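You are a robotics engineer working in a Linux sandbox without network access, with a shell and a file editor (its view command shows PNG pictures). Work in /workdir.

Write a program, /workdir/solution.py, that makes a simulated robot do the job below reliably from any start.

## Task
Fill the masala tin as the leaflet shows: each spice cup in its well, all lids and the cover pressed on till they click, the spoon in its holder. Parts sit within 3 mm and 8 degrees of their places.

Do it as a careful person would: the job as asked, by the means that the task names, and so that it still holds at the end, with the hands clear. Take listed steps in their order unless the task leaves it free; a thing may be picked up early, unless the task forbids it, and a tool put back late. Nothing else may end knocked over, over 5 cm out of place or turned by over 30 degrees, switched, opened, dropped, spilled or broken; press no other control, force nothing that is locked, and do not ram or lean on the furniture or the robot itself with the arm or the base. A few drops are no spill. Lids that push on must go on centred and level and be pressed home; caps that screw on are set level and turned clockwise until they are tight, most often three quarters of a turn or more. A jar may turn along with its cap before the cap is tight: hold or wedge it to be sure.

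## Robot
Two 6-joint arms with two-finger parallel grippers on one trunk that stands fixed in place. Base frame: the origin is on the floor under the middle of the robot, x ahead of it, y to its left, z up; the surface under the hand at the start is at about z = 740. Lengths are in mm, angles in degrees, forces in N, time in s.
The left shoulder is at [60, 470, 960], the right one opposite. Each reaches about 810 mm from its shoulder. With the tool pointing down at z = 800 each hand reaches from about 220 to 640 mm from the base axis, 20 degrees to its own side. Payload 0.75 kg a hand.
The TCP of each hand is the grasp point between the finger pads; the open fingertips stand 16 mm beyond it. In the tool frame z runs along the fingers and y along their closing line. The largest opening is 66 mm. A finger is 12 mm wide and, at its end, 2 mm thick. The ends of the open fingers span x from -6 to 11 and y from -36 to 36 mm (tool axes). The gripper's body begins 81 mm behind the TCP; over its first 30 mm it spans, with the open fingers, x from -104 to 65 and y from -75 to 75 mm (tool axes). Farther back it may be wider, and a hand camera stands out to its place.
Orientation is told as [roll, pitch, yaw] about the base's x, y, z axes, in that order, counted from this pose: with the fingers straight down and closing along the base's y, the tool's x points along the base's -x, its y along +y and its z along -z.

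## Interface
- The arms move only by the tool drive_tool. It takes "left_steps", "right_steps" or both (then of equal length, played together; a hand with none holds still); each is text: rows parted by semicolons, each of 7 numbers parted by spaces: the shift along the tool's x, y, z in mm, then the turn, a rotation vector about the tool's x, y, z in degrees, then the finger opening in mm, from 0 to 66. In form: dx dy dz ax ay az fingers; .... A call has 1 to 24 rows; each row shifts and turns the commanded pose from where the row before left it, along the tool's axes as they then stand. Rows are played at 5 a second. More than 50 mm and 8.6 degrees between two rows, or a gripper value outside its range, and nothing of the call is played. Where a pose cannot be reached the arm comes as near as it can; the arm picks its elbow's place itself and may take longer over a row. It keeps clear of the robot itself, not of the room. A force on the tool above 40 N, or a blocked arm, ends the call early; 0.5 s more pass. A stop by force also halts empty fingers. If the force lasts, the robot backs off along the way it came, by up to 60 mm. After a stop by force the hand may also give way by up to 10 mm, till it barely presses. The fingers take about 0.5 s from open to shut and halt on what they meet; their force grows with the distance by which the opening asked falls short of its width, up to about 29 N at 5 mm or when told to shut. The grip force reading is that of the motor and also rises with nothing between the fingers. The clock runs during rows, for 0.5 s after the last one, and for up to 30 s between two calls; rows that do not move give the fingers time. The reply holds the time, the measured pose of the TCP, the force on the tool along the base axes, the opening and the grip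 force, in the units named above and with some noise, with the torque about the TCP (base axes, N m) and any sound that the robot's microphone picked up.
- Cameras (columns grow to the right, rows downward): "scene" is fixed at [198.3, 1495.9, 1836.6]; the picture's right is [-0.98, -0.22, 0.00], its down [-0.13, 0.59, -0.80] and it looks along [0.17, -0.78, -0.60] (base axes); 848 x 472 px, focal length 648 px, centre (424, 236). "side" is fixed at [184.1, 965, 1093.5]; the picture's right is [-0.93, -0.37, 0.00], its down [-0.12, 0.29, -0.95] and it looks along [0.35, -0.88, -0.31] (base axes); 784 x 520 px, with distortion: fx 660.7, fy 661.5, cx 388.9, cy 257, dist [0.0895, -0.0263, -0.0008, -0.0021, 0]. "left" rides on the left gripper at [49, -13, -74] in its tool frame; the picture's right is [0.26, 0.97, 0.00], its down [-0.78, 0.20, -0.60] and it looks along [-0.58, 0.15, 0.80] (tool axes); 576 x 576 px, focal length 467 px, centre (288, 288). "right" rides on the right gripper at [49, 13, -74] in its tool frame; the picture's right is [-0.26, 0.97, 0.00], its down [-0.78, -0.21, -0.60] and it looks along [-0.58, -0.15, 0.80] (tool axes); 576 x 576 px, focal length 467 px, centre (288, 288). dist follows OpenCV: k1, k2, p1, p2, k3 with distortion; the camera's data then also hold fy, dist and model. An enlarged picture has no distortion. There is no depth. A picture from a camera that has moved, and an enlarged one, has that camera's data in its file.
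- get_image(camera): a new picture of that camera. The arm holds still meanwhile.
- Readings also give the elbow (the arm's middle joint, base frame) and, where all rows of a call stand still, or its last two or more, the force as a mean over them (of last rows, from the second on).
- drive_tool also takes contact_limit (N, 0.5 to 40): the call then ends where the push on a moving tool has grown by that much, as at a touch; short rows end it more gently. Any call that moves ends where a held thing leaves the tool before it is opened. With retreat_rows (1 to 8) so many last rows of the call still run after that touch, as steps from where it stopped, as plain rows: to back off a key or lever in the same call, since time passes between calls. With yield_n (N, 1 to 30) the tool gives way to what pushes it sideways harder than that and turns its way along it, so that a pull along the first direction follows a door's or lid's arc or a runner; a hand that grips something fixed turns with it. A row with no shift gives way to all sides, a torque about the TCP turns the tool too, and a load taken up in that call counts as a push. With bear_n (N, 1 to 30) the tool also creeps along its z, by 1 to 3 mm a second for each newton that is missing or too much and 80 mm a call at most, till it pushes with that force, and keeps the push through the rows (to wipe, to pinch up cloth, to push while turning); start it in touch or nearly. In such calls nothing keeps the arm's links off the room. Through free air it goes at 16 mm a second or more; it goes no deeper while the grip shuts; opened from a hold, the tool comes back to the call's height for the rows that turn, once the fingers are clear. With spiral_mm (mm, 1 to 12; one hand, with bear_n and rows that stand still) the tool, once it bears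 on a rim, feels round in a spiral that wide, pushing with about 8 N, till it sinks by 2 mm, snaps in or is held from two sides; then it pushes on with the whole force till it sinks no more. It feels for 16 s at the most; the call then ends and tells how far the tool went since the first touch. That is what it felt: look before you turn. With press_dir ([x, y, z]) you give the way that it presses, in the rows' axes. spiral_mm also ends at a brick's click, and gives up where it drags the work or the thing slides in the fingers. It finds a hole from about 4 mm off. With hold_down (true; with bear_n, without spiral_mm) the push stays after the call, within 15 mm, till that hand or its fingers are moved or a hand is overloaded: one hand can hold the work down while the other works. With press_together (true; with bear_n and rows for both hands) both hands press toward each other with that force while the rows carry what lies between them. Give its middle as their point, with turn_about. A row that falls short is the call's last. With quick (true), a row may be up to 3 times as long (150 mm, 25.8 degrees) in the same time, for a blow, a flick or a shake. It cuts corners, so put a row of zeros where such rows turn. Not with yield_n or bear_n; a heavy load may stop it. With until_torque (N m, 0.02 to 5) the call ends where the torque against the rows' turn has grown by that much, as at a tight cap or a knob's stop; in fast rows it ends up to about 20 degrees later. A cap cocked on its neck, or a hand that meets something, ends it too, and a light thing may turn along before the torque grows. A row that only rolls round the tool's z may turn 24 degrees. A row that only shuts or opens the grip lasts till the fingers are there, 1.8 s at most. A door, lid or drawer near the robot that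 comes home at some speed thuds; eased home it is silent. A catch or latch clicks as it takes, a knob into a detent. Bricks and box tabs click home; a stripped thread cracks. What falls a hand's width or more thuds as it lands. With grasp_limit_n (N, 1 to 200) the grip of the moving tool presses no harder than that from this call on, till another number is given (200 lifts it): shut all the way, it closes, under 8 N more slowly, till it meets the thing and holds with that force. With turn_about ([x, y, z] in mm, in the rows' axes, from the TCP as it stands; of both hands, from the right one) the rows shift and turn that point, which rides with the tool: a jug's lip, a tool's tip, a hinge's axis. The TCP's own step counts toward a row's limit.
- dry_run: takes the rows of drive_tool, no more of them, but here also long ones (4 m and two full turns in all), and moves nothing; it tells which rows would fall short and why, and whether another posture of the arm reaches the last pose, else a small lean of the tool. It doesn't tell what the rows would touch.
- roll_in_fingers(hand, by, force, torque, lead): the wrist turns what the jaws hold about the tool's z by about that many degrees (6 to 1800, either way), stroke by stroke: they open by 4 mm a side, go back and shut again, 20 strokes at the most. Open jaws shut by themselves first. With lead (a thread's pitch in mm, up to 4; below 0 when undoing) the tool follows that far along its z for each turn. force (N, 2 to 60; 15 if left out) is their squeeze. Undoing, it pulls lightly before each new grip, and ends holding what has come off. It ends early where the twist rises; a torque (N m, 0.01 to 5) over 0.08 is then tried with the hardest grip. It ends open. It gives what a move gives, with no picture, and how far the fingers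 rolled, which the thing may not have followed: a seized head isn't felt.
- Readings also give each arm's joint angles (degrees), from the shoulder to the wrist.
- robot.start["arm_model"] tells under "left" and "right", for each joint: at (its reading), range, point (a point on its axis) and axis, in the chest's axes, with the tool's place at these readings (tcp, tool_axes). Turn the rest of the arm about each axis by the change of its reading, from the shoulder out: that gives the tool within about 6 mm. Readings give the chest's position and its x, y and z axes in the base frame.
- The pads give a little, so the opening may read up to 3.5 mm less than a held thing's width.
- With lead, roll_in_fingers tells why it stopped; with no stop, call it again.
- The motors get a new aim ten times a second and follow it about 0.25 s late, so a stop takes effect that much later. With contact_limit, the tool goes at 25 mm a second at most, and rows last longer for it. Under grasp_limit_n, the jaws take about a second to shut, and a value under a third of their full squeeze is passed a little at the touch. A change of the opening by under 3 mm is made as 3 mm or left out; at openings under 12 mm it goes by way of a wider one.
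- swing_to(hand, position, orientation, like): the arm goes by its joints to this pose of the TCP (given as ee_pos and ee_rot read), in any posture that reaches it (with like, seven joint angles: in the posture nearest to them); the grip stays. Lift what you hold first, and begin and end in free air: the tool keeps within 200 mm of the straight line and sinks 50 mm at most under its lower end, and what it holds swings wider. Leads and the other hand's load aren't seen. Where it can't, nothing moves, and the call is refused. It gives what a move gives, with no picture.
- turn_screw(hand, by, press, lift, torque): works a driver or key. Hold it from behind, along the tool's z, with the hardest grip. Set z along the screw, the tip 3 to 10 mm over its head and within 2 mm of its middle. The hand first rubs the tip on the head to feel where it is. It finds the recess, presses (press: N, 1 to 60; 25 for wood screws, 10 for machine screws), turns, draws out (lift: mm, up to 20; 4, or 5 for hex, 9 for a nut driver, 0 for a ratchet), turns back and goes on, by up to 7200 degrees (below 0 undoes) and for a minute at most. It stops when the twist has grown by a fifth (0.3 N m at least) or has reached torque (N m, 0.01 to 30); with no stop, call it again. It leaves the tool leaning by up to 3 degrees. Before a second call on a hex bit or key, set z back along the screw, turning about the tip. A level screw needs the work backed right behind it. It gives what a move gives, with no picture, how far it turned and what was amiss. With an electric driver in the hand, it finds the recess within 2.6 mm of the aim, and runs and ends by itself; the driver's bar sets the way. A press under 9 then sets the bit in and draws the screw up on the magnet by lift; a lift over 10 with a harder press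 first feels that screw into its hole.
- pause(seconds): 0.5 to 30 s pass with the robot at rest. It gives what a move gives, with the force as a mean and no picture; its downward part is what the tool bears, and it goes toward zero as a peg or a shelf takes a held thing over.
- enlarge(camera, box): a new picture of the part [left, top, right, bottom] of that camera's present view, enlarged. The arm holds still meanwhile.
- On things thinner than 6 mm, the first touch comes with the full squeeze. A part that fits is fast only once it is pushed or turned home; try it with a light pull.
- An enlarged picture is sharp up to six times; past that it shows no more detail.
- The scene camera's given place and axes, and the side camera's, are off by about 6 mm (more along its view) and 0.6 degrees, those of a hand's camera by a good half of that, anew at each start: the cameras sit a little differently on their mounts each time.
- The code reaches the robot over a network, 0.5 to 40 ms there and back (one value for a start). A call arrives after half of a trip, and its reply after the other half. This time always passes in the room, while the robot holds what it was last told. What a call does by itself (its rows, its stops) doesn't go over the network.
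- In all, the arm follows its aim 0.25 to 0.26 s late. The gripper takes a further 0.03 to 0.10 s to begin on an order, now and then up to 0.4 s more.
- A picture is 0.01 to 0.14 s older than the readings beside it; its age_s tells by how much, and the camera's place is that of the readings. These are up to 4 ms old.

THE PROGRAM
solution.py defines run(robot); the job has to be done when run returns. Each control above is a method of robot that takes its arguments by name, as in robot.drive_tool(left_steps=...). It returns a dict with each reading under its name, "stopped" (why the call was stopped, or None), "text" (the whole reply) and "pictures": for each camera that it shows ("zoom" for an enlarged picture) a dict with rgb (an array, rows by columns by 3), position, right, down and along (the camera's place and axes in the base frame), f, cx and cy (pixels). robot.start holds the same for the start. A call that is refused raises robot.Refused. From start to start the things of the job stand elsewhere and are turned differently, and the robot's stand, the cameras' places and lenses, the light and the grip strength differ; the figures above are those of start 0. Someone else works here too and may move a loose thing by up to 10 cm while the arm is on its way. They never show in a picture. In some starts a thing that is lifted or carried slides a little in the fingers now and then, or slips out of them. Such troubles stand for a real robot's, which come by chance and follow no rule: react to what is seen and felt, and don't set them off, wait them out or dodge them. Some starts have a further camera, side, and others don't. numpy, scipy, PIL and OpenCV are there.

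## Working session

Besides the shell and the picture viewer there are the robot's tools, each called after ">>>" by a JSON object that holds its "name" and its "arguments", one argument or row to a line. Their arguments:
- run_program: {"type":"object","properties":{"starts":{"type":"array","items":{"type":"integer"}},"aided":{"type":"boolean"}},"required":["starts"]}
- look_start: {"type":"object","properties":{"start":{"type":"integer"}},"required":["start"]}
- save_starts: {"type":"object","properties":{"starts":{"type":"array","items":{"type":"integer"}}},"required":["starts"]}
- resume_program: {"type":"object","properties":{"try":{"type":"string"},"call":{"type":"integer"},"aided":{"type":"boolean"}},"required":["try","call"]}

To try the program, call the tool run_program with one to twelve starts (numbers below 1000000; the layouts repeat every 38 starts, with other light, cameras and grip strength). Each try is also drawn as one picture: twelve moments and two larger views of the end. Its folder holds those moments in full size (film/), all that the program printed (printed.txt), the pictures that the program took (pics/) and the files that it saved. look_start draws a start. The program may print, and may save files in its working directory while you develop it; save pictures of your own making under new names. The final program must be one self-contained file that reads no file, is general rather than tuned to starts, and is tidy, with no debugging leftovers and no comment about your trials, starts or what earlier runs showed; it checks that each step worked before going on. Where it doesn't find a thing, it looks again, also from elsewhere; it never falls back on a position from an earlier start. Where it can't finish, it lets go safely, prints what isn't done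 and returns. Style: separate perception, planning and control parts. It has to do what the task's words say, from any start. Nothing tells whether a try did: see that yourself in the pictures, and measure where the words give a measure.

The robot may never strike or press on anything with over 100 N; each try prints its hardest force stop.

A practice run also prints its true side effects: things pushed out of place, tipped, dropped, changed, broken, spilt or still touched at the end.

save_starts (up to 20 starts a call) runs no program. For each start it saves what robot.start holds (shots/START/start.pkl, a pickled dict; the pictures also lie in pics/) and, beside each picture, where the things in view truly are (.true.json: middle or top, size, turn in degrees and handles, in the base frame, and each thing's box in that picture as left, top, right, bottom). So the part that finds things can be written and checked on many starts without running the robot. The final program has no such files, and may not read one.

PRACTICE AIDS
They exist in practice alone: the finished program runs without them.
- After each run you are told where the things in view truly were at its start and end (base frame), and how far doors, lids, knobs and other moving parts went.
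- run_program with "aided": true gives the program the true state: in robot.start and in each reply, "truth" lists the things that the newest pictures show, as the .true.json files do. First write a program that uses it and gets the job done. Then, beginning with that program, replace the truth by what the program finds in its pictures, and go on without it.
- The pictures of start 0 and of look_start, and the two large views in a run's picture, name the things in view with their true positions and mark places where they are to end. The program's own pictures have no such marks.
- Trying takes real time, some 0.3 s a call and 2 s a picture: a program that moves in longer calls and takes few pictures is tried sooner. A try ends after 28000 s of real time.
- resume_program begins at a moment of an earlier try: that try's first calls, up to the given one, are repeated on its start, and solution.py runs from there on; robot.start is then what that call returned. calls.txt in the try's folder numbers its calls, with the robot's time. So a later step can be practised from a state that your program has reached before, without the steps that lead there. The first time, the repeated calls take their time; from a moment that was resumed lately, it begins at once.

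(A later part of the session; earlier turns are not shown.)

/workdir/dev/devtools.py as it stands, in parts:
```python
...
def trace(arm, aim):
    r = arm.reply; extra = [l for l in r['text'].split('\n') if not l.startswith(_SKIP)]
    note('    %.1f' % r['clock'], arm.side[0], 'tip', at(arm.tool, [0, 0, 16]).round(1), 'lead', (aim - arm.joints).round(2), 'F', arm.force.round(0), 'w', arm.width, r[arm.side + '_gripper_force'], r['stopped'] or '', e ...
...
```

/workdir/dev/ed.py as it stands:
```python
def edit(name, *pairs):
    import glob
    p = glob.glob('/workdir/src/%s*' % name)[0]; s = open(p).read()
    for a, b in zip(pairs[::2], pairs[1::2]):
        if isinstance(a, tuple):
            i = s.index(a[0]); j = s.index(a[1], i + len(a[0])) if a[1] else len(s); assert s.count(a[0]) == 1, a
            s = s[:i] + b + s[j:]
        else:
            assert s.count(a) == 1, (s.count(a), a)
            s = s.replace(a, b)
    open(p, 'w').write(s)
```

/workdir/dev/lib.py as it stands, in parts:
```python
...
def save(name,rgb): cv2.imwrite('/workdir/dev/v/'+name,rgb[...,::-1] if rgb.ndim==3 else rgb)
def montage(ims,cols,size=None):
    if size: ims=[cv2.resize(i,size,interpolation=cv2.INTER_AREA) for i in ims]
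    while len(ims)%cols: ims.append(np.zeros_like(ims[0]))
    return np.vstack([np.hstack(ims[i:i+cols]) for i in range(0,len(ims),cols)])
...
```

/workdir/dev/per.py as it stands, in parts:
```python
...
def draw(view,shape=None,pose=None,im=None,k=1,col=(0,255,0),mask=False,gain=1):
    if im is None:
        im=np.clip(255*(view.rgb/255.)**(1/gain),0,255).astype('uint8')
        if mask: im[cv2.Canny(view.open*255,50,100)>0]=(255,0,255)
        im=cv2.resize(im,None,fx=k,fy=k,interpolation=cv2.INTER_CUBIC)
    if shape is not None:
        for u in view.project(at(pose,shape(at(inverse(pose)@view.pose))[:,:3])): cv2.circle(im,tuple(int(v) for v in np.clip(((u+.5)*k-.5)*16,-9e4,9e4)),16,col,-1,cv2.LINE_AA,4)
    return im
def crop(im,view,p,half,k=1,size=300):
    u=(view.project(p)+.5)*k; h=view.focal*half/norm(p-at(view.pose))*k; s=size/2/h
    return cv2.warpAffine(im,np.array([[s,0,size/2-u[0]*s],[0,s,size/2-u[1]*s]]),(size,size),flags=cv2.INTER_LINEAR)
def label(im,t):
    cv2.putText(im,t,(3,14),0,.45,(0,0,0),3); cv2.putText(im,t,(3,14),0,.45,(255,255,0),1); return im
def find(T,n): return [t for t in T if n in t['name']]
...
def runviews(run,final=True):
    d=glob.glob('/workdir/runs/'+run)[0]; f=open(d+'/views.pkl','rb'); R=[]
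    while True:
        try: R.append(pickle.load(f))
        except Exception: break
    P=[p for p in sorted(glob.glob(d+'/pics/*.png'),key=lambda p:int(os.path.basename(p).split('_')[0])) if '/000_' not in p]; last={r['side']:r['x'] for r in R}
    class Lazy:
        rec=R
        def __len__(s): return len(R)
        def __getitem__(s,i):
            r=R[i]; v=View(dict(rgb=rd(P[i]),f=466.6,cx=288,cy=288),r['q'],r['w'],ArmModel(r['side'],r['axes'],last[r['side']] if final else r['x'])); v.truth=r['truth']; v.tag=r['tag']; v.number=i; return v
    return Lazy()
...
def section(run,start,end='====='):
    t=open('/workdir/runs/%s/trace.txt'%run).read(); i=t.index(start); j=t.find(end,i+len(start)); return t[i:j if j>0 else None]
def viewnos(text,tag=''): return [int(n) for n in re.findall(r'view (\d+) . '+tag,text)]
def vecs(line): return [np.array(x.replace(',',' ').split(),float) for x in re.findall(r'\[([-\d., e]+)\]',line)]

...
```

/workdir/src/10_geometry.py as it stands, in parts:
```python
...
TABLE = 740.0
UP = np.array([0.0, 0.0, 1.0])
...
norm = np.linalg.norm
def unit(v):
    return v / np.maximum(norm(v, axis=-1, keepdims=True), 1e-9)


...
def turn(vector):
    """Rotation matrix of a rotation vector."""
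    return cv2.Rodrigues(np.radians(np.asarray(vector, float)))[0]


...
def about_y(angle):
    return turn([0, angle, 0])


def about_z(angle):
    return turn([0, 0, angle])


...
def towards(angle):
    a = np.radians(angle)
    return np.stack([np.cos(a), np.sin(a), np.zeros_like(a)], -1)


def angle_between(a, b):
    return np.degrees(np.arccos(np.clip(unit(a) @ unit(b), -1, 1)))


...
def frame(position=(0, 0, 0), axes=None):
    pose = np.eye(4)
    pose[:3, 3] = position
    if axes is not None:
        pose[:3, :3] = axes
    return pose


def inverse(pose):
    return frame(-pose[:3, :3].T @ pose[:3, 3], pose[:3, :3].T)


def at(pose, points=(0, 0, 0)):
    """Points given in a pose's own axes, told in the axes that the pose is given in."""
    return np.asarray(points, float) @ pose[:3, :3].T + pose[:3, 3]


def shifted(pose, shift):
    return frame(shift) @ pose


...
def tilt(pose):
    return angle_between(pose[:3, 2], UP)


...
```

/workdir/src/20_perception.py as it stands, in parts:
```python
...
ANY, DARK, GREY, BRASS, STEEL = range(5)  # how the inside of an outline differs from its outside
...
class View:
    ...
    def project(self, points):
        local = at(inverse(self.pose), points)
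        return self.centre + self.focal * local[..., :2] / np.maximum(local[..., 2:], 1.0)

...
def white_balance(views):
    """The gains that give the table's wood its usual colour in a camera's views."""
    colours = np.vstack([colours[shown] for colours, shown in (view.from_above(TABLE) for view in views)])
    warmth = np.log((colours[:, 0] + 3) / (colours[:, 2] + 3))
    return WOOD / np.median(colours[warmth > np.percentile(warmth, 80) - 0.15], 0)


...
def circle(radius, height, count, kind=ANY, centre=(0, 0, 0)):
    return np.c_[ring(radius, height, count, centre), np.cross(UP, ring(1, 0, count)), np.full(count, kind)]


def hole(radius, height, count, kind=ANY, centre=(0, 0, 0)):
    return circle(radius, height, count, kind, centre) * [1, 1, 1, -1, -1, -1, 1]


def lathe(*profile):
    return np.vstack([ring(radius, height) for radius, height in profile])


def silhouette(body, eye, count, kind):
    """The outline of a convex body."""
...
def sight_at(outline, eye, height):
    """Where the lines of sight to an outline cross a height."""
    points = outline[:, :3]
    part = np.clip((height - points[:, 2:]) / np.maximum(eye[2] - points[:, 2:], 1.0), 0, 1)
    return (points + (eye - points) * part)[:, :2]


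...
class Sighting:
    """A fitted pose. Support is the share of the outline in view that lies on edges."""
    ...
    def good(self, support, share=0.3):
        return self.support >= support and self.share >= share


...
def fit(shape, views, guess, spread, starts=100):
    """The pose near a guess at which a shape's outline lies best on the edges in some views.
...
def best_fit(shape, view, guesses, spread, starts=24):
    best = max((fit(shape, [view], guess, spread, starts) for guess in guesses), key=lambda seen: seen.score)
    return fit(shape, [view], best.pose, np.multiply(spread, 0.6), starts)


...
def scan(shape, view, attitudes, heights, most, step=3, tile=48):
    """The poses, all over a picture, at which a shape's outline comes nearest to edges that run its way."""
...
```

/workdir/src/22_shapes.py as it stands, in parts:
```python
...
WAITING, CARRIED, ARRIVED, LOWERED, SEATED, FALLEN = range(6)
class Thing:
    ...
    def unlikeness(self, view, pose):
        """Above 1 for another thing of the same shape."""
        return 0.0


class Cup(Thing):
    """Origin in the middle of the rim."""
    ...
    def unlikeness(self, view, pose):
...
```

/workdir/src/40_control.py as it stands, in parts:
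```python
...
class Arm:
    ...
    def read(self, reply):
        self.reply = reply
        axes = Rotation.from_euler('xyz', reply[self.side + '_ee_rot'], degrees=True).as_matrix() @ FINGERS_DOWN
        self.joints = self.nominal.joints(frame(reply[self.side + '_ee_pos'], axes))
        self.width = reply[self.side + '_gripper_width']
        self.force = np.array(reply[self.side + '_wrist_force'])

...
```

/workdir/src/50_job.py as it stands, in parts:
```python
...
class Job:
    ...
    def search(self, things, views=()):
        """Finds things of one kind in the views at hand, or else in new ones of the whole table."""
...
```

```bash
cd /workdir/dev && python - <<'E'
from per import *
V=runviews('022_start55')
ims=[label(draw(V[i],gain=1.3),str(i)) for i in (135,136,137,138,139,140,141,144)]
save('z.png',montage(ims,4,(432,432)))
for i in (135,136,137,138,140):
    print(i,[(t['name'],t['centre'],t['yaw'],t.get('tilt')) for t in V.rec[i]['truth'] if 'spoon' in t['name'] or 'round' in t['name']])
t=section('022_start55','===== spoon'); i=t.index('view 136'); print(t[i:t.index('view 138')])
E
```

```text
135 [('round spice tin', [344.0, -42.0, 772.0], -108.0, 0), ('brass spice spoon', [332.0, -59.0, 883.0], -103.0, 2)]
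136 [('round spice tin', [344.0, -42.0, 772.0], -108.0, 0), ('brass spice spoon', [315.0, -138.0, 824.0], -103.0, 2)]
137 [('round spice tin', [344.0, -42.0, 772.0], -108.0, 0), ('brass spice spoon', [313.0, -139.0, 792.0], -103.0, 1)]
138 [('round spice tin', [344.0, -42.0, 772.0], -108.0, 0), ('brass spice spoon', [313.0, -140.0, 787.0], -101.0, 0)]
140 [('round spice tin', [344.0, -42.0, 772.0], -108.0, 0), ('brass spice spoon', [313.0, -140.0, 787.0], -101.0, 0)]
view 136 l check_load<hover<set_down<try_to_install
  in hand 0.65 0.65 0.46 [ 2.25 -0.28  9.48] [ 2.17 -0.28  9.49] [ 0.45  0.08 -0.  ]
  hover 33 [ 0.02  1.15 -1.76] 0.5
    637.8 l tip [ 318.5 -143.3  842.5] lead [ 0.04 -1.54  0.56  0.26 -1.01 -0.13] F [-5.  9. -1.] w 3.8 24.8  
    638.8 l tip [ 317.8 -143.9  844.1] lead [ 0.04 -1.28 -0.23  0.33 -0.56 -0.06] F [-5.  8. -2.] w 3.8 25.3  
    639.8 l tip [ 317.6 -143.8  837.4] lead [ 0.04 -0.54 -0.56  0.03 -0.32 -0.03] F [-8. 13.  0.] w 3.8 25.1  
    640.7 l tip [ 316.8 -144.   843.8] lead [ 0.04 -2.73  0.75  0.13 -1.29 -0.1 ] F [-1.  1. -4.] w 3.8 24.8  
    643.7 l tip [ 315.7 -144.9  810.7] lead [-0.1  -0.88  0.17  0.01 -0.7  -0.13] F [-4.  5. -0.] w 3.8 24.7  
  lowered [-1.87 -0.94 -1.55] [-4.3  5.1 -0.4]
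  view 137 l check_load<set_down<try_to_install<persist
  in hand 0.34 0.42 0.45 [ 2.25 -0.28  9.48] [ 2.1  -0.24  9.61] [ 0.75 -1.43 -0.  ]
  sunk [ 1.54 -1.57  2.4 ] 1.5
    644.6 l tip [ 315.9 -145.   812.4] lead [ 0.02 -1.36 -0.01  0.19 -0.77 -0.  ] F [-5.  9. -1.] w 23.8 0.1  
    645.4 l tip [ 316.  -145.1  812.5] lead [ 0.03 -1.41  0.1   0.21 -0.83 -0.03] F [-3.  4. -0.] w 23.8 0.1  
    646.9 l tip [ 316.2 -144.8  840.5] lead [ 0.04 -2.83 -0.03  0.09 -0.67 -0.03] F [ 1. -3. -5.] w 23.8 0.0  
    648.3 l tip [322.9 -99.3 879. ] lead [ 0.23 -2.82  1.05 -0.25 -0.65 -0.02] F [ 10. -16.  -1.] w 65.7 0.0  
  
```

View /workdir/dev/v/z.png

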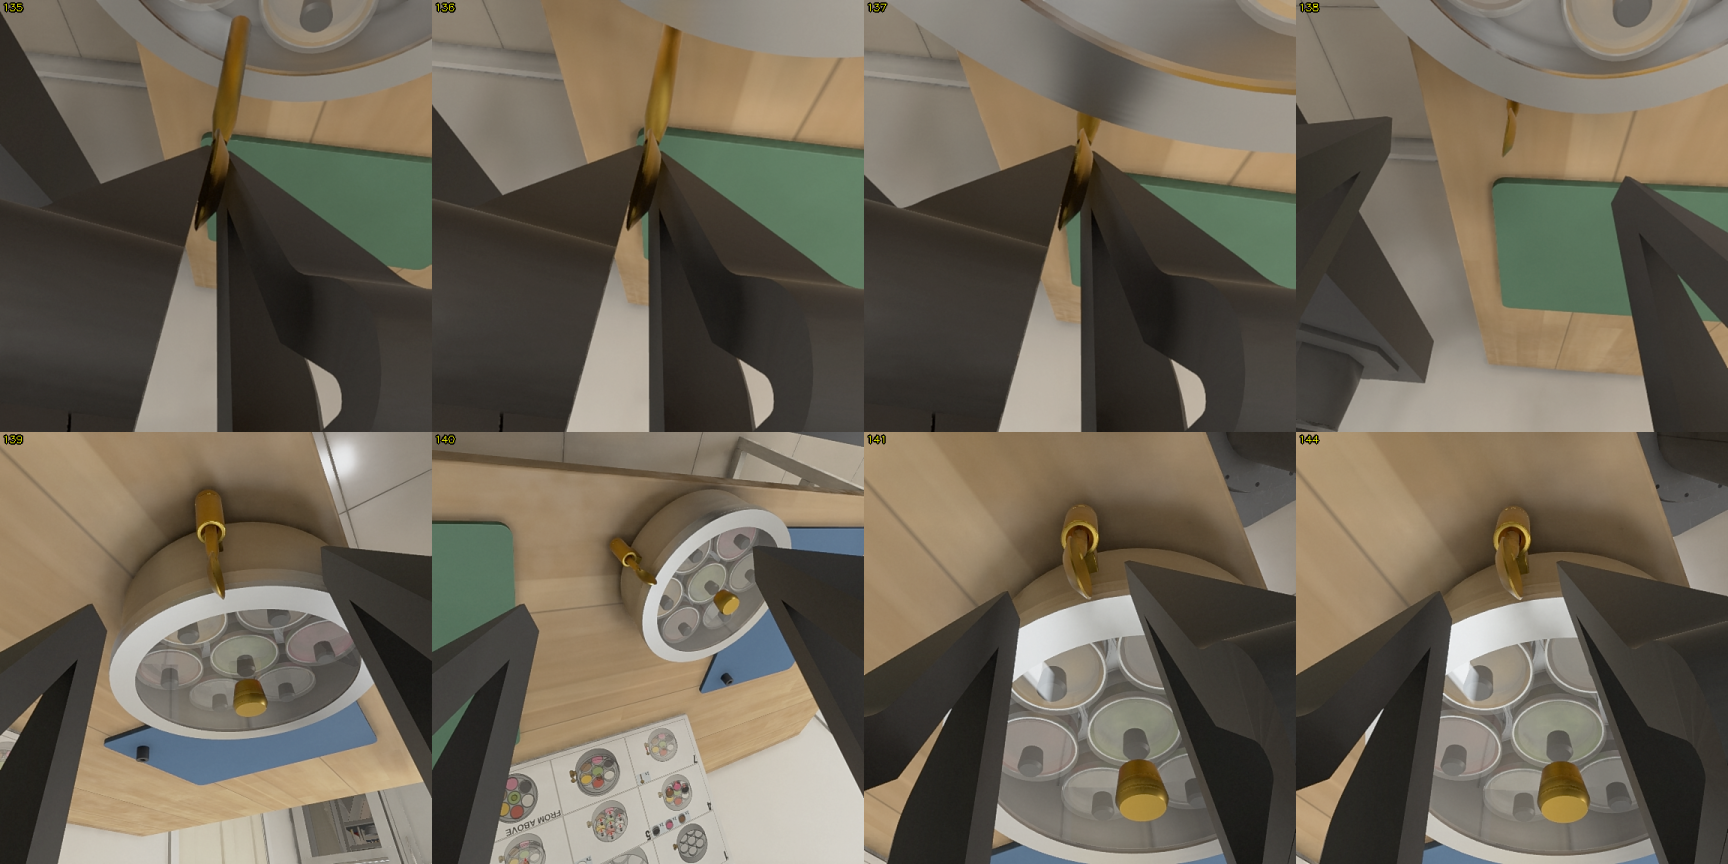

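```bash
cd /workdir/dev && cat > stats.py <<'E'
from per import *
import sys
for pat in sys.argv[1:]:
  for d in sorted(glob.glob('/workdir/runs/'+pat)):
    if not os.path.exists(d+'/trace.txt'): continue
    t=open(d+'/trace.txt').read(); out=[]
    for k,s in enumerate(t.split('=====')):
        ev=re.findall(r'SETBACK (.*)',s)
        if k and re.search(r'  find ',s): ev.append('find')
        sl=[vecs(l) for l in s.split('\n') if l.startswith('  in hand')]
        sl=[round(norm(v[0]-v[1]),1) for v in sl[1:] if len(v)==3 and norm(v[0]-v[1])>2]
        if sl: ev.append('slid %s'%[float(x) for x in sl])
        if ev: out.append('%d:%s %s'%(k,s.split('\n')[0].strip()[:16] if k else 'survey',[e.replace('the ','').replace('was stopped: stopped in ','')[:50] for e in ev[:4]]))
    print(os.path.basename(d),'n=%d'%t.count('====='),'; '.join(out))
E
python stats.py '01[3-9]_*' '022_*'
```

```text
013_start10 n=8 8:lid 0 ['lid is no longer under hand', 'lid was not found', 'lid was not found', 'lid was not found']
013_start3 n=3 3:chilli cup 2 ['left arm row 14 (left hand): held thing left tool;', 'chilli cup was not found', 'chilli cup was not found', 'chilli cup was not found']
013_start36 n=10 8:lid 0 ['find']; 9:lid 3 ['find']; 10:lid 2 ['lid had been moved', 'lid was not found', 'lid had been moved', 'lid had been moved']
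014_start36 n=0 
015_start10 n=0 
015_start3 n=0 
015_start36 n=0 
016_start10 n=16 2:rock salt cup 3 ['rock salt cup is no longer under hand', 'find']; 15:cover 0 ['cover is not home']; 16:spoon 0 ['tin is not where it was']
016_start36 n=15 15:cover 0 ['cover is not home', 'tin is not where it was', 'right arm row 4 (right hand): force on tool passed', 'right arm row 4 (right hand): force on tool passed']
017_start10 n=0 
018_start0 n=16 0:survey ['spoon holder was not found']; 16:spoon 0 ['tin is not where it was', 'tin is not where it was', 'tin is not where it was', 'tin is not where it was']
018_start1 n=0 0:survey ['lid was not found', 'lid was not found']
018_start2 n=16 0:survey ['spoon holder was not found']; 10:lid 2 ['slid [2.3]']; 16:spoon 0 ['tin is not where it was', 'tin is not where it was', 'tin is not where it was', 'tin is not where it was']
018_start3 n=16 10:lid 2 ['lid is no longer under hand', 'find']; 16:spoon 0 ['spoon is no longer under hand', 'tin is not where it was', 'tin is not where it was', 'tin is not where it was']
018_start4 n=16 11:lid 1 ['lid did not click', 'slid [2.1]']; 16:spoon 0 ['tin is not where it was', 'tin is not where it was', 'tin is not where it was', 'tin is not where it was']
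018_start5 n=16 10:lid 2 ['slid [2.1]']; 14:lid 4 ['slid [2.5]']; 16:spoon 0 ['tin is not where it was', 'tin is not where it was', 'tin is not where it was', 'tin is not where it was']
018_start6 n=16 0:survey ['spoon holder was not found']; 3:chilli cup 2 ['chilli cup is no longer under hand', 'find', 'slid [4.0]']; 11:lid 1 ['find']; 16:spoon 0 ['tin is not where it was', 'tin is not where it was', 'tin is not where it was', 'tin is not where it was']
018_start7 n=16 10:lid 2 ['find']; 12:lid 6 ['find']; 16:spoon 0 ['tin is not where it was', 'tin is not where it was', 'tin is not where it was', 'tin is not where it was']
018_start8 n=16 2:rock salt cup 3 ['find']; 16:spoon 0 ['tin is not where it was', 'tin is not where it was', 'tin is not where it was', 'tin is not where it was']
018_start9 n=16 16:spoon 0 ['tin is not where it was', 'tin is not where it was', 'tin is not where it was', 'tin is not where it was']
019_start1 n=16 2:rock salt cup 3 ['rock salt cup is no longer under hand', 'rock salt cup was not found', 'find']; 16:spoon 0 ['find']
019_start12 n=2 
019_start13 n=16 16:spoon 0 ['find']
019_start14 n=11 2:rock salt cup 3 ['left arm row 6 (left hand): held thing left tool; ']; 11:lid 1 ['fingers do not hold lid', 'fingers do not hold lid', 'fingers do not hold lid', 'lid is no longer under hand']
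019_start15 n=16 
019_start16 n=16 2:rock salt cup 3 ['slid [4.7]']; 3:chilli cup 2 ['left arm row 4 (left hand): held thing left tool; ', 'find']; 16:spoon 0 ['spoon had been moved', 'spoon had been moved', 'spoon had been moved', 'spoon had been moved']
019_start17 n=16 
019_start4 n=16 16:spoon 0 ['find']
022_start26 n=16 
022_start27 n=16 
022_start29 n=16 3:chilli cup 2 ['slid [2.6]']; 7:mustard cup 4 ['slid [5.2]']
022_start30 n=16 4:turmeric cup 1 ['turmeric cup is no longer under hand', 'find']
022_start31 n=16 2:rock salt cup 3 ['left arm row 6 (left hand): held thing left tool; ']; 16:spoon 0 ['slid [2.3]']
022_start39 n=16 
022_start50 n=16 16:spoon 0 ['find']
022_start52 n=16 7:mustard cup 4 ['slid [5.8]']; 10:lid 2 ['find']; 15:cover 0 ['slid [2.3]']
022_start54 n=10 10:lid 2 ['lid is no longer under hand', 'there is no way to grip lid', 'there is no way to grip lid', 'there is no way to grip lid']
022_start55 n=16 16:spoon 0 ['spoon is not home', 'spoon is no longer under hand', 'spoon is no longer under hand', 'spoon is no longer under hand']
```

```bash
cd /workdir/dev && cat >> per.py <<'E'
FALL=[('021_start12','turmeric',55),('021_start12','rose',67),('021_start18','cumin',58),('021_start19','cumin',56),('021_start19','rose',62),('021_start19','mustard',68),('021_start20','rock salt',35),('021_start20','cumin',48),('021_start22','cumin',57),('021_start22','cumin',63),('021_start22','mustard',69),('021_start23','mustard',71),('013_start3','chilli',45)]
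E
python - <<'E'
from per import *
ims=[]
for run,name,n in FALL:
    V=runviews(run); k=0
    for i in range(n,n+4):
        t=find(V.rec[i]['truth'],name)
        if t and k<2:
            t=t[0]; v=V[i]; k+=1; ims.append(label(crop(draw(v,gain=1.2),v,np.array(t['centre']),60,size=250),'%s %s %d t%d'%(run[-2:],name,i,t['tilt'])))
save('z.png',montage(ims,7))
E
```

```text
(no output)
```

View /workdir/dev/v/z.png

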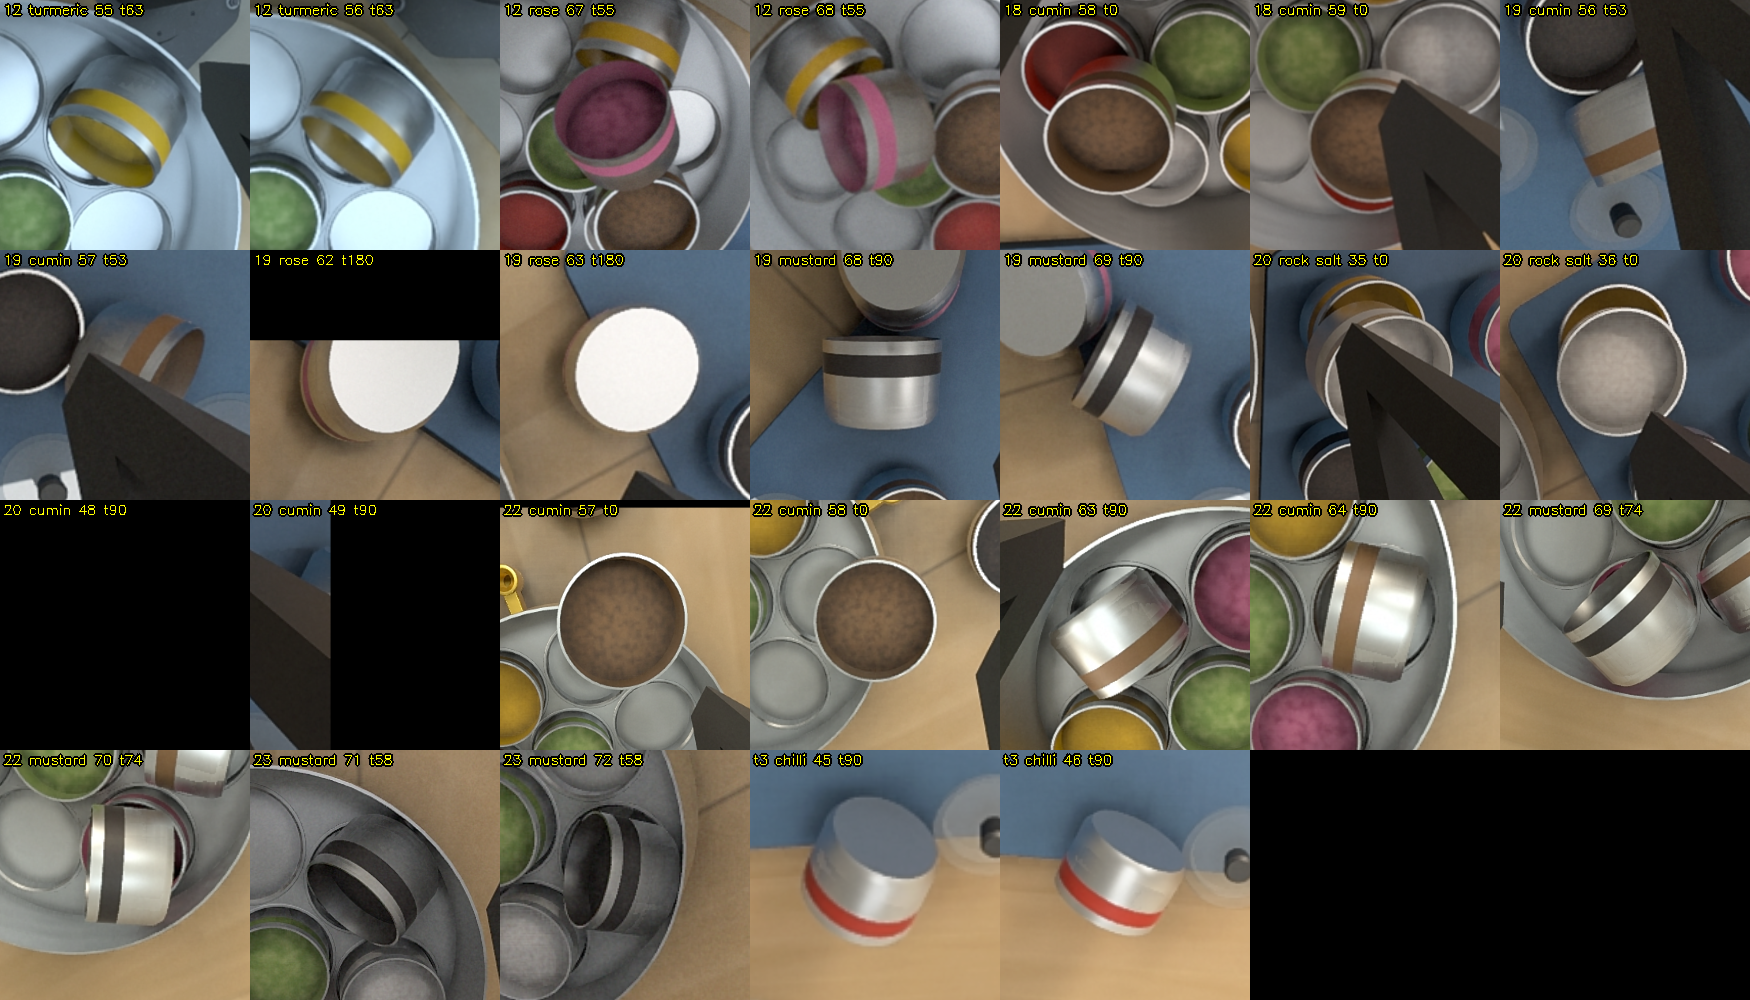

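```bash
cd /workdir/dev && cat > t.py <<'E'
from per import *
def mk(rb,hb=-36):
    body=lathe((27,0),(27,-14.1),(rb,hb))
    def f(eye):
        rim=circle(27,0,40); foot=circle(rb,hb,40); spice=circle(25.8,-13.5,40)
        wall=np.vstack([circle(27,-5.4,40),circle(27,-14.1,40),rim if eye[2]<0 else foot])
        parts=[wall[wall[:,:2]@eye[:2]>27*27+5*norm(eye)]]
        if eye[2]>0: parts+=[rim,spice[norm(sight_at(spice,eye,0),axis=1)<24]]
        elif eye[2]<hb: parts.append(foot)
        else: parts.append(foot[foot[:,:2]@eye[:2]>27*27+5*norm(eye)])
        s=silhouette(body,eye,48,ANY); parts.append(s[np.abs(s[:,5])>0.5])
        return np.vstack(parts)
    return f
P={}
for run,name,i in [('021_start12','turmeric',55),('021_start19','mustard',68),('021_start19','mustard',69),('021_start19','rose',63),('021_start22','cumin',63),('021_start22','mustard',69),('013_start3','chilli',45),('021_start23','mustard',71)]:
    V=runviews(run); v=V[i]; t=find(v.truth,name)[0]
    g=[frame(t['centre'],about_z(h)@about_y(t['tilt']))@frame(UP*18) for h in range(0,360,15)]
    b=best_fit(mk(26),v,g,(4,4,4,5,5,0))
    print(run,name,(at(b.pose,-UP*18)-t['centre']).round(),round(tilt(b.pose)),t['tilt'],[round(float(fit(mk(rb),[v],b.pose,(2,2,2,2,2,0)).support),2) for rb in (24.5,25,25.5,26,26.5,27)],[round(float(fit(mk(25.5,hb),[v],b.pose,(2,2,2,2,2,0)).support),2) for hb in (-35,-35.5,-36,-36.5)])
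E
python t.py
```

```text
021_start12 turmeric [ 1. -2. -2.] 64 63 [0.68, 0.68, 0.67, 0.65, 0.65, 0.66] [0.69, 0.69, 0.67, 0.64]
021_start19 mustard [-1.  4. -1.] 90 90 [0.7, 0.71, 0.72, 0.72, 0.72, 0.72] [0.65, 0.69, 0.72, 0.7]
021_start19 mustard [-1.  3. -1.] 90 90 [0.7, 0.71, 0.73, 0.73, 0.73, 0.72] [0.64, 0.69, 0.73, 0.72]
021_start19 rose [ -0.   2. -11.] 174 180 [0.44, 0.67, 0.86, 0.83, 0.64, 0.48] [0.84, 0.85, 0.86, 0.86]
021_start22 cumin [-3.  2.  1.] 90 90 [0.71, 0.7, 0.71, 0.72, 0.72, 0.71] [0.65, 0.69, 0.71, 0.7]
021_start22 mustard [-2.  2. -2.] 74 74 [0.77, 0.78, 0.77, 0.74, 0.72, 0.69] [0.74, 0.78, 0.77, 0.72]
013_start3 chilli [-0. -2. -4.] 87 90 [0.77, 0.78, 0.75, 0.72, 0.69, 0.65] [0.69, 0.73, 0.75, 0.76]
021_start23 mustard [ 0. -4. -3.] 58 58 [0.66, 0.66, 0.66, 0.66, 0.64, 0.61] [0.66, 0.67, 0.66, 0.65]
```

```bash
cd /workdir/dev && cp -r ../src src_v1 && cat > t.py <<'E'
from ed import edit
edit('10', '''def about_y(angle):''', '''def about_x(angle):
    return turn([angle, 0, 0])


def about_y(angle):''', 'import copy\n', 'import collections\nimport copy\n')
edit('20', '''    found = []
    for corner''', '''    places = collections.defaultdict(list)
    for corner''', '''            found.append((scores.max(), shifted(pose, spots[0] - spots[1])))
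    return [pose for _, pose in sorted(found, key=lambda entry: -entry[0])[:most]]
''', '''            places[tuple(pixel // 30)].append(Sighting(shifted(pose, spots[0] - spots[1]), scores.max(), 1.0))
    return plainest([seen for place in places.values() for seen in plainest(place, 10)], most)
''', '''def edges_across(''', '''def plainest(sightings, most):
    return sorted(sightings, key=lambda seen: -seen.score)[:most]


def edges_across(''', '"""The poses, all over a picture, at which a shape\'s outline comes nearest to edges that run its way."""',
'"""Rough sightings all over a picture: where a shape\'s outline comes nearest to edges that run its way."""')
edit('22', ('class Thing:', '    def unlikeness(self, view, pose):\n        """Above'), '''class Thing:
    """Stands upright along its own z, within a cylinder of a radius that reaches below and above its origin."""
    name, radius, below, above = '', 0.0, 0.0, 0.0
    attitudes = [np.eye(3)] + [turn(15 * towards(angle)) for angle in range(0, 360, 60)]
    spread = (4, 4, 4, 4, 4, 0)
    least_support = 0.5

    def __init__(self):
        self.pose, self.state = None, WAITING
        self.middle = UP * (self.above - self.below) / 2

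    def outline(self, eye):
        raise NotImplementedError

    def spots(self, view):
        """Where a view may show the thing's origin while it stands upright."""
        raise NotImplementedError

    def sight(self, view, spot):
        """The thing as a view shows it near a spot; None if it isn't there."""
        attitudes = self.attitudes + ([self.pose[:3, :3]] if self.state == FALLEN else [])
        seen = best_fit(self.outline, view, [frame(spot, axes) for axes in attitudes], self.spread)
        return seen if seen.good(self.least_support, 0.45) else None

    @functools.lru_cache(maxsize=64)
    def sightings(self, view, fallen):
        """All that has the thing's shape in a view: upright or, if it may have fallen, lying any way."""
        found = [self.sight(view, spot) for spot in self.spots(view)]
        if fallen:
            rough = scan(self.outline, view, TUMBLES @ frame(-self.middle), TABLE + np.array([12, 40, 68]), 250)
            for reach, most in ((7, 20), (4, 10)):
                rough = plainest([fit(self.outline, [view], seen.pose, [reach] * 5 + [0], 30) for seen in rough], most)
            found += rough
        return [seen for seen in found if seen and seen.good(self.least_support, 0.45)]

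''', '''range(6)

''', '''range(6)

TUMBLES = np.array([frame(axes=about_z(angle) @ about_x(slant)) for slant in range(0, 181, 15)
                    for angle in np.linspace(0, 360, int(24 * np.sin(np.radians(slant))) + 1, endpoint=False)])

''', ('    body = lathe((27, 0), (27, -36))', '    opaque'), '''    body = lathe((27, 0), (27, -14), (25.2, -36))
''', ('    def outline(self, eye):\n        spice = circle', '    def spots'), '''    def outline(self, eye):
        spice = circle(25.8, -13.5, 40)
        band = np.vstack([circle(27, -5.4, 40), circle(27, -14.1, 40)])
        parts = [band[self.facing(band, eye)], spice[self.through_mouth(spice, eye, 24)]]
        if self.state != FALLEN:
            return np.vstack([circle(27, 0, 40, STEEL), hole(25.8, 0, 40, STEEL), *parts])
        rim, foot, sides = circle(27, 0, 40), circle(25.2, -35.8, 40), silhouette(self.body, eye, 48, ANY)
        return np.vstack([*parts, rim[self.facing(rim, eye) | (eye[2] > 0)], sides[np.abs(sides[:, 5]) > 0.5],
                          foot[self.facing(foot, eye) | (eye[2] < -self.below)]])

    @staticmethod
    def facing(points, eye):
        return np.sum(unit(eye - points[:, :3])[:, :2] * points[:, :2], 1) > 8

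    @staticmethod
    def through_mouth(points, eye, radius):
        return (norm(sight_at(points, eye, 0), axis=1) < radius) & (eye[2] > 0)

''', ('        spice = lathe((6, -13.5)', '        pixels = pixels[view'), '''        eye = at(inverse(pose) @ view.pose)
        spice, band = lathe((6, -13.5), (12, -13.5), (18, -13.5)), lathe((27, -8), (27, -9.8), (27, -11.5))
        spice, band = spice[self.through_mouth(spice, eye, 22)], band[self.facing(band, eye)]
        pixels = view.project(at(pose, max(spice, band, key=len)))
''')
E
python t.py && cat > t2.py <<'E'
from per import *
import multiprocessing as mp
def job(a):
    run,name,n=a
    V=runviews(run); out=[]; side=V.rec[n]['side']
    g=white_balance([V[i] for i in range(10) if V.rec[i]['side']==side])
    for i in range(n,n+4):
        t=find(V.rec[i]['truth'],name)
        if not t or len(out)>=3 or V.rec[i]['side']!=side: continue
        t=t[0]; v=V[i]; v.model.camera_gains=g
        c=Cup([k for k in Cup.tints if name in k][0]); c.state=FALLEN; c.pose=np.eye(4); t0=time.time()
        S=plainest(c.sightings(v,True),99); txt=[]; im=draw(v); seenp=[]
        for s in S:
            p=at(s.pose,c.middle)
            if any(norm(p-q)<8 and angle_between(a,s.pose[:3,2])<10 for q,a in seenp): continue
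            seenp.append((p,s.pose[:3,2])); u=c.unlikeness(v,s.pose); d=norm(p-t['centre'])
            if u<9 or d<15: txt.append('%.2f/%.1f d%.0f t%.0f u%.1f'%(s.support,s.share,d,tilt(s.pose),u))
        out.append('%s %s %d t%d (%.0fs): %s'%(run[-2:],name,i,t['tilt'],time.time()-t0,' | '.join(txt[:4])))
    return out
if __name__=='__main__':
    with mp.Pool(2) as p:
        for o in p.imap(job,FALL): print('\n'.join(o),flush=True)
E
OMP_NUM_THREADS=1 python t2.py
```

```text
12 turmeric 55 t63 (9s): 
12 turmeric 56 t63 (8s): 
12 turmeric 57 t63 (8s): 
12 rose 67 t55 (9s): 
12 rose 68 t55 (8s): 
12 rose 69 t55 (8s): 0.50/1.0 d59 t11 u0.4
18 cumin 58 t0 (8s): 0.72/1.0 d11 t165 uinf
18 cumin 59 t0 (8s): 0.62/0.6 d40 t17 u0.3
18 cumin 60 t0 (8s): 0.79/1.0 d11 t172 uinf | 0.56/1.0 d35 t5 u0.2
19 cumin 56 t53 (8s): 0.71/0.6 d3 t55 u0.5
19 cumin 57 t53 (8s): 0.50/0.7 d303 t18 u0.8
19 cumin 58 t53 (8s): 0.74/1.0 d4 t54 u0.3
19 rose 62 t180 (9s): 0.94/0.6 d11 t177 uinf | 0.50/0.5 d2 t17 uinf
19 rose 63 t180 (9s): 0.96/1.0 d8 t178 uinf | 0.94/1.0 d11 t166 uinf | 0.83/1.0 d9 t154 uinf | 0.81/1.0 d7 t167 uinf
19 rose 64 t180 (9s): 
19 mustard 68 t90 (9s): 0.72/1.0 d74 t179 u1.7 | 0.72/1.0 d4 t90 u0.5
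19 mustard 69 t90 (8s): 
19 mustard 70 t90 (9s): 
20 rock salt 35 t0 (9s): 0.76/0.5 d5 t169 uinf | 0.65/1.0 d100 t4 u0.2 | 0.63/0.5 d154 t14 u0.6 | 0.65/0.5 d183 t1 u0.7
20 rock salt 36 t0 (8s): 0.86/0.9 d13 t159 uinf | 0.84/0.9 d13 t167 uinf | 0.82/0.9 d14 t177 uinf | 0.80/0.9 d14 t169 uinf
20 rock salt 37 t0 (9s): 0.82/1.0 d6 t168 uinf | 0.80/1.0 d134 t2 u0.2 | 0.79/1.0 d6 t150 uinf | 0.70/1.0 d157 t15 u0.2
20 cumin 48 t90 (9s): 
20 cumin 49 t90 (9s): 
20 cumin 50 t90 (9s): 
22 cumin 57 t0 (9s): 
22 cumin 58 t0 (8s): 0.93/1.0 d4 t166 uinf
22 cumin 59 t0 (8s): 0.94/1.0 d6 t179 uinf
22 cumin 63 t90 (9s): 
22 cumin 64 t90 (8s): 0.55/0.8 d368 t15 u0.4 | 0.52/1.0 d11 t16 uinf
22 cumin 65 t90 (8s): 0.64/1.0 d11 t0 uinf
22 mustard 69 t74 (9s): 0.76/1.0 d4 t74 u0.4
22 mustard 70 t74 (8s): 0.74/1.0 d6 t75 u0.2
22 mustard 71 t74 (9s): 0.81/1.0 d5 t74 u0.1
23 mustard 71 t58 (9s): 0.69/1.0 d3 t58 u0.5
23 mustard 72 t58 (8s): 0.78/1.0 d66 t177 u0.3
23 mustard 73 t58 (8s): 
t3 chilli 45 t90 (8s): 
t3 chilli 46 t90 (8s): 0.66/1.0 d12 t93 u0.6
t3 chilli 47 t90 (8s): 
```

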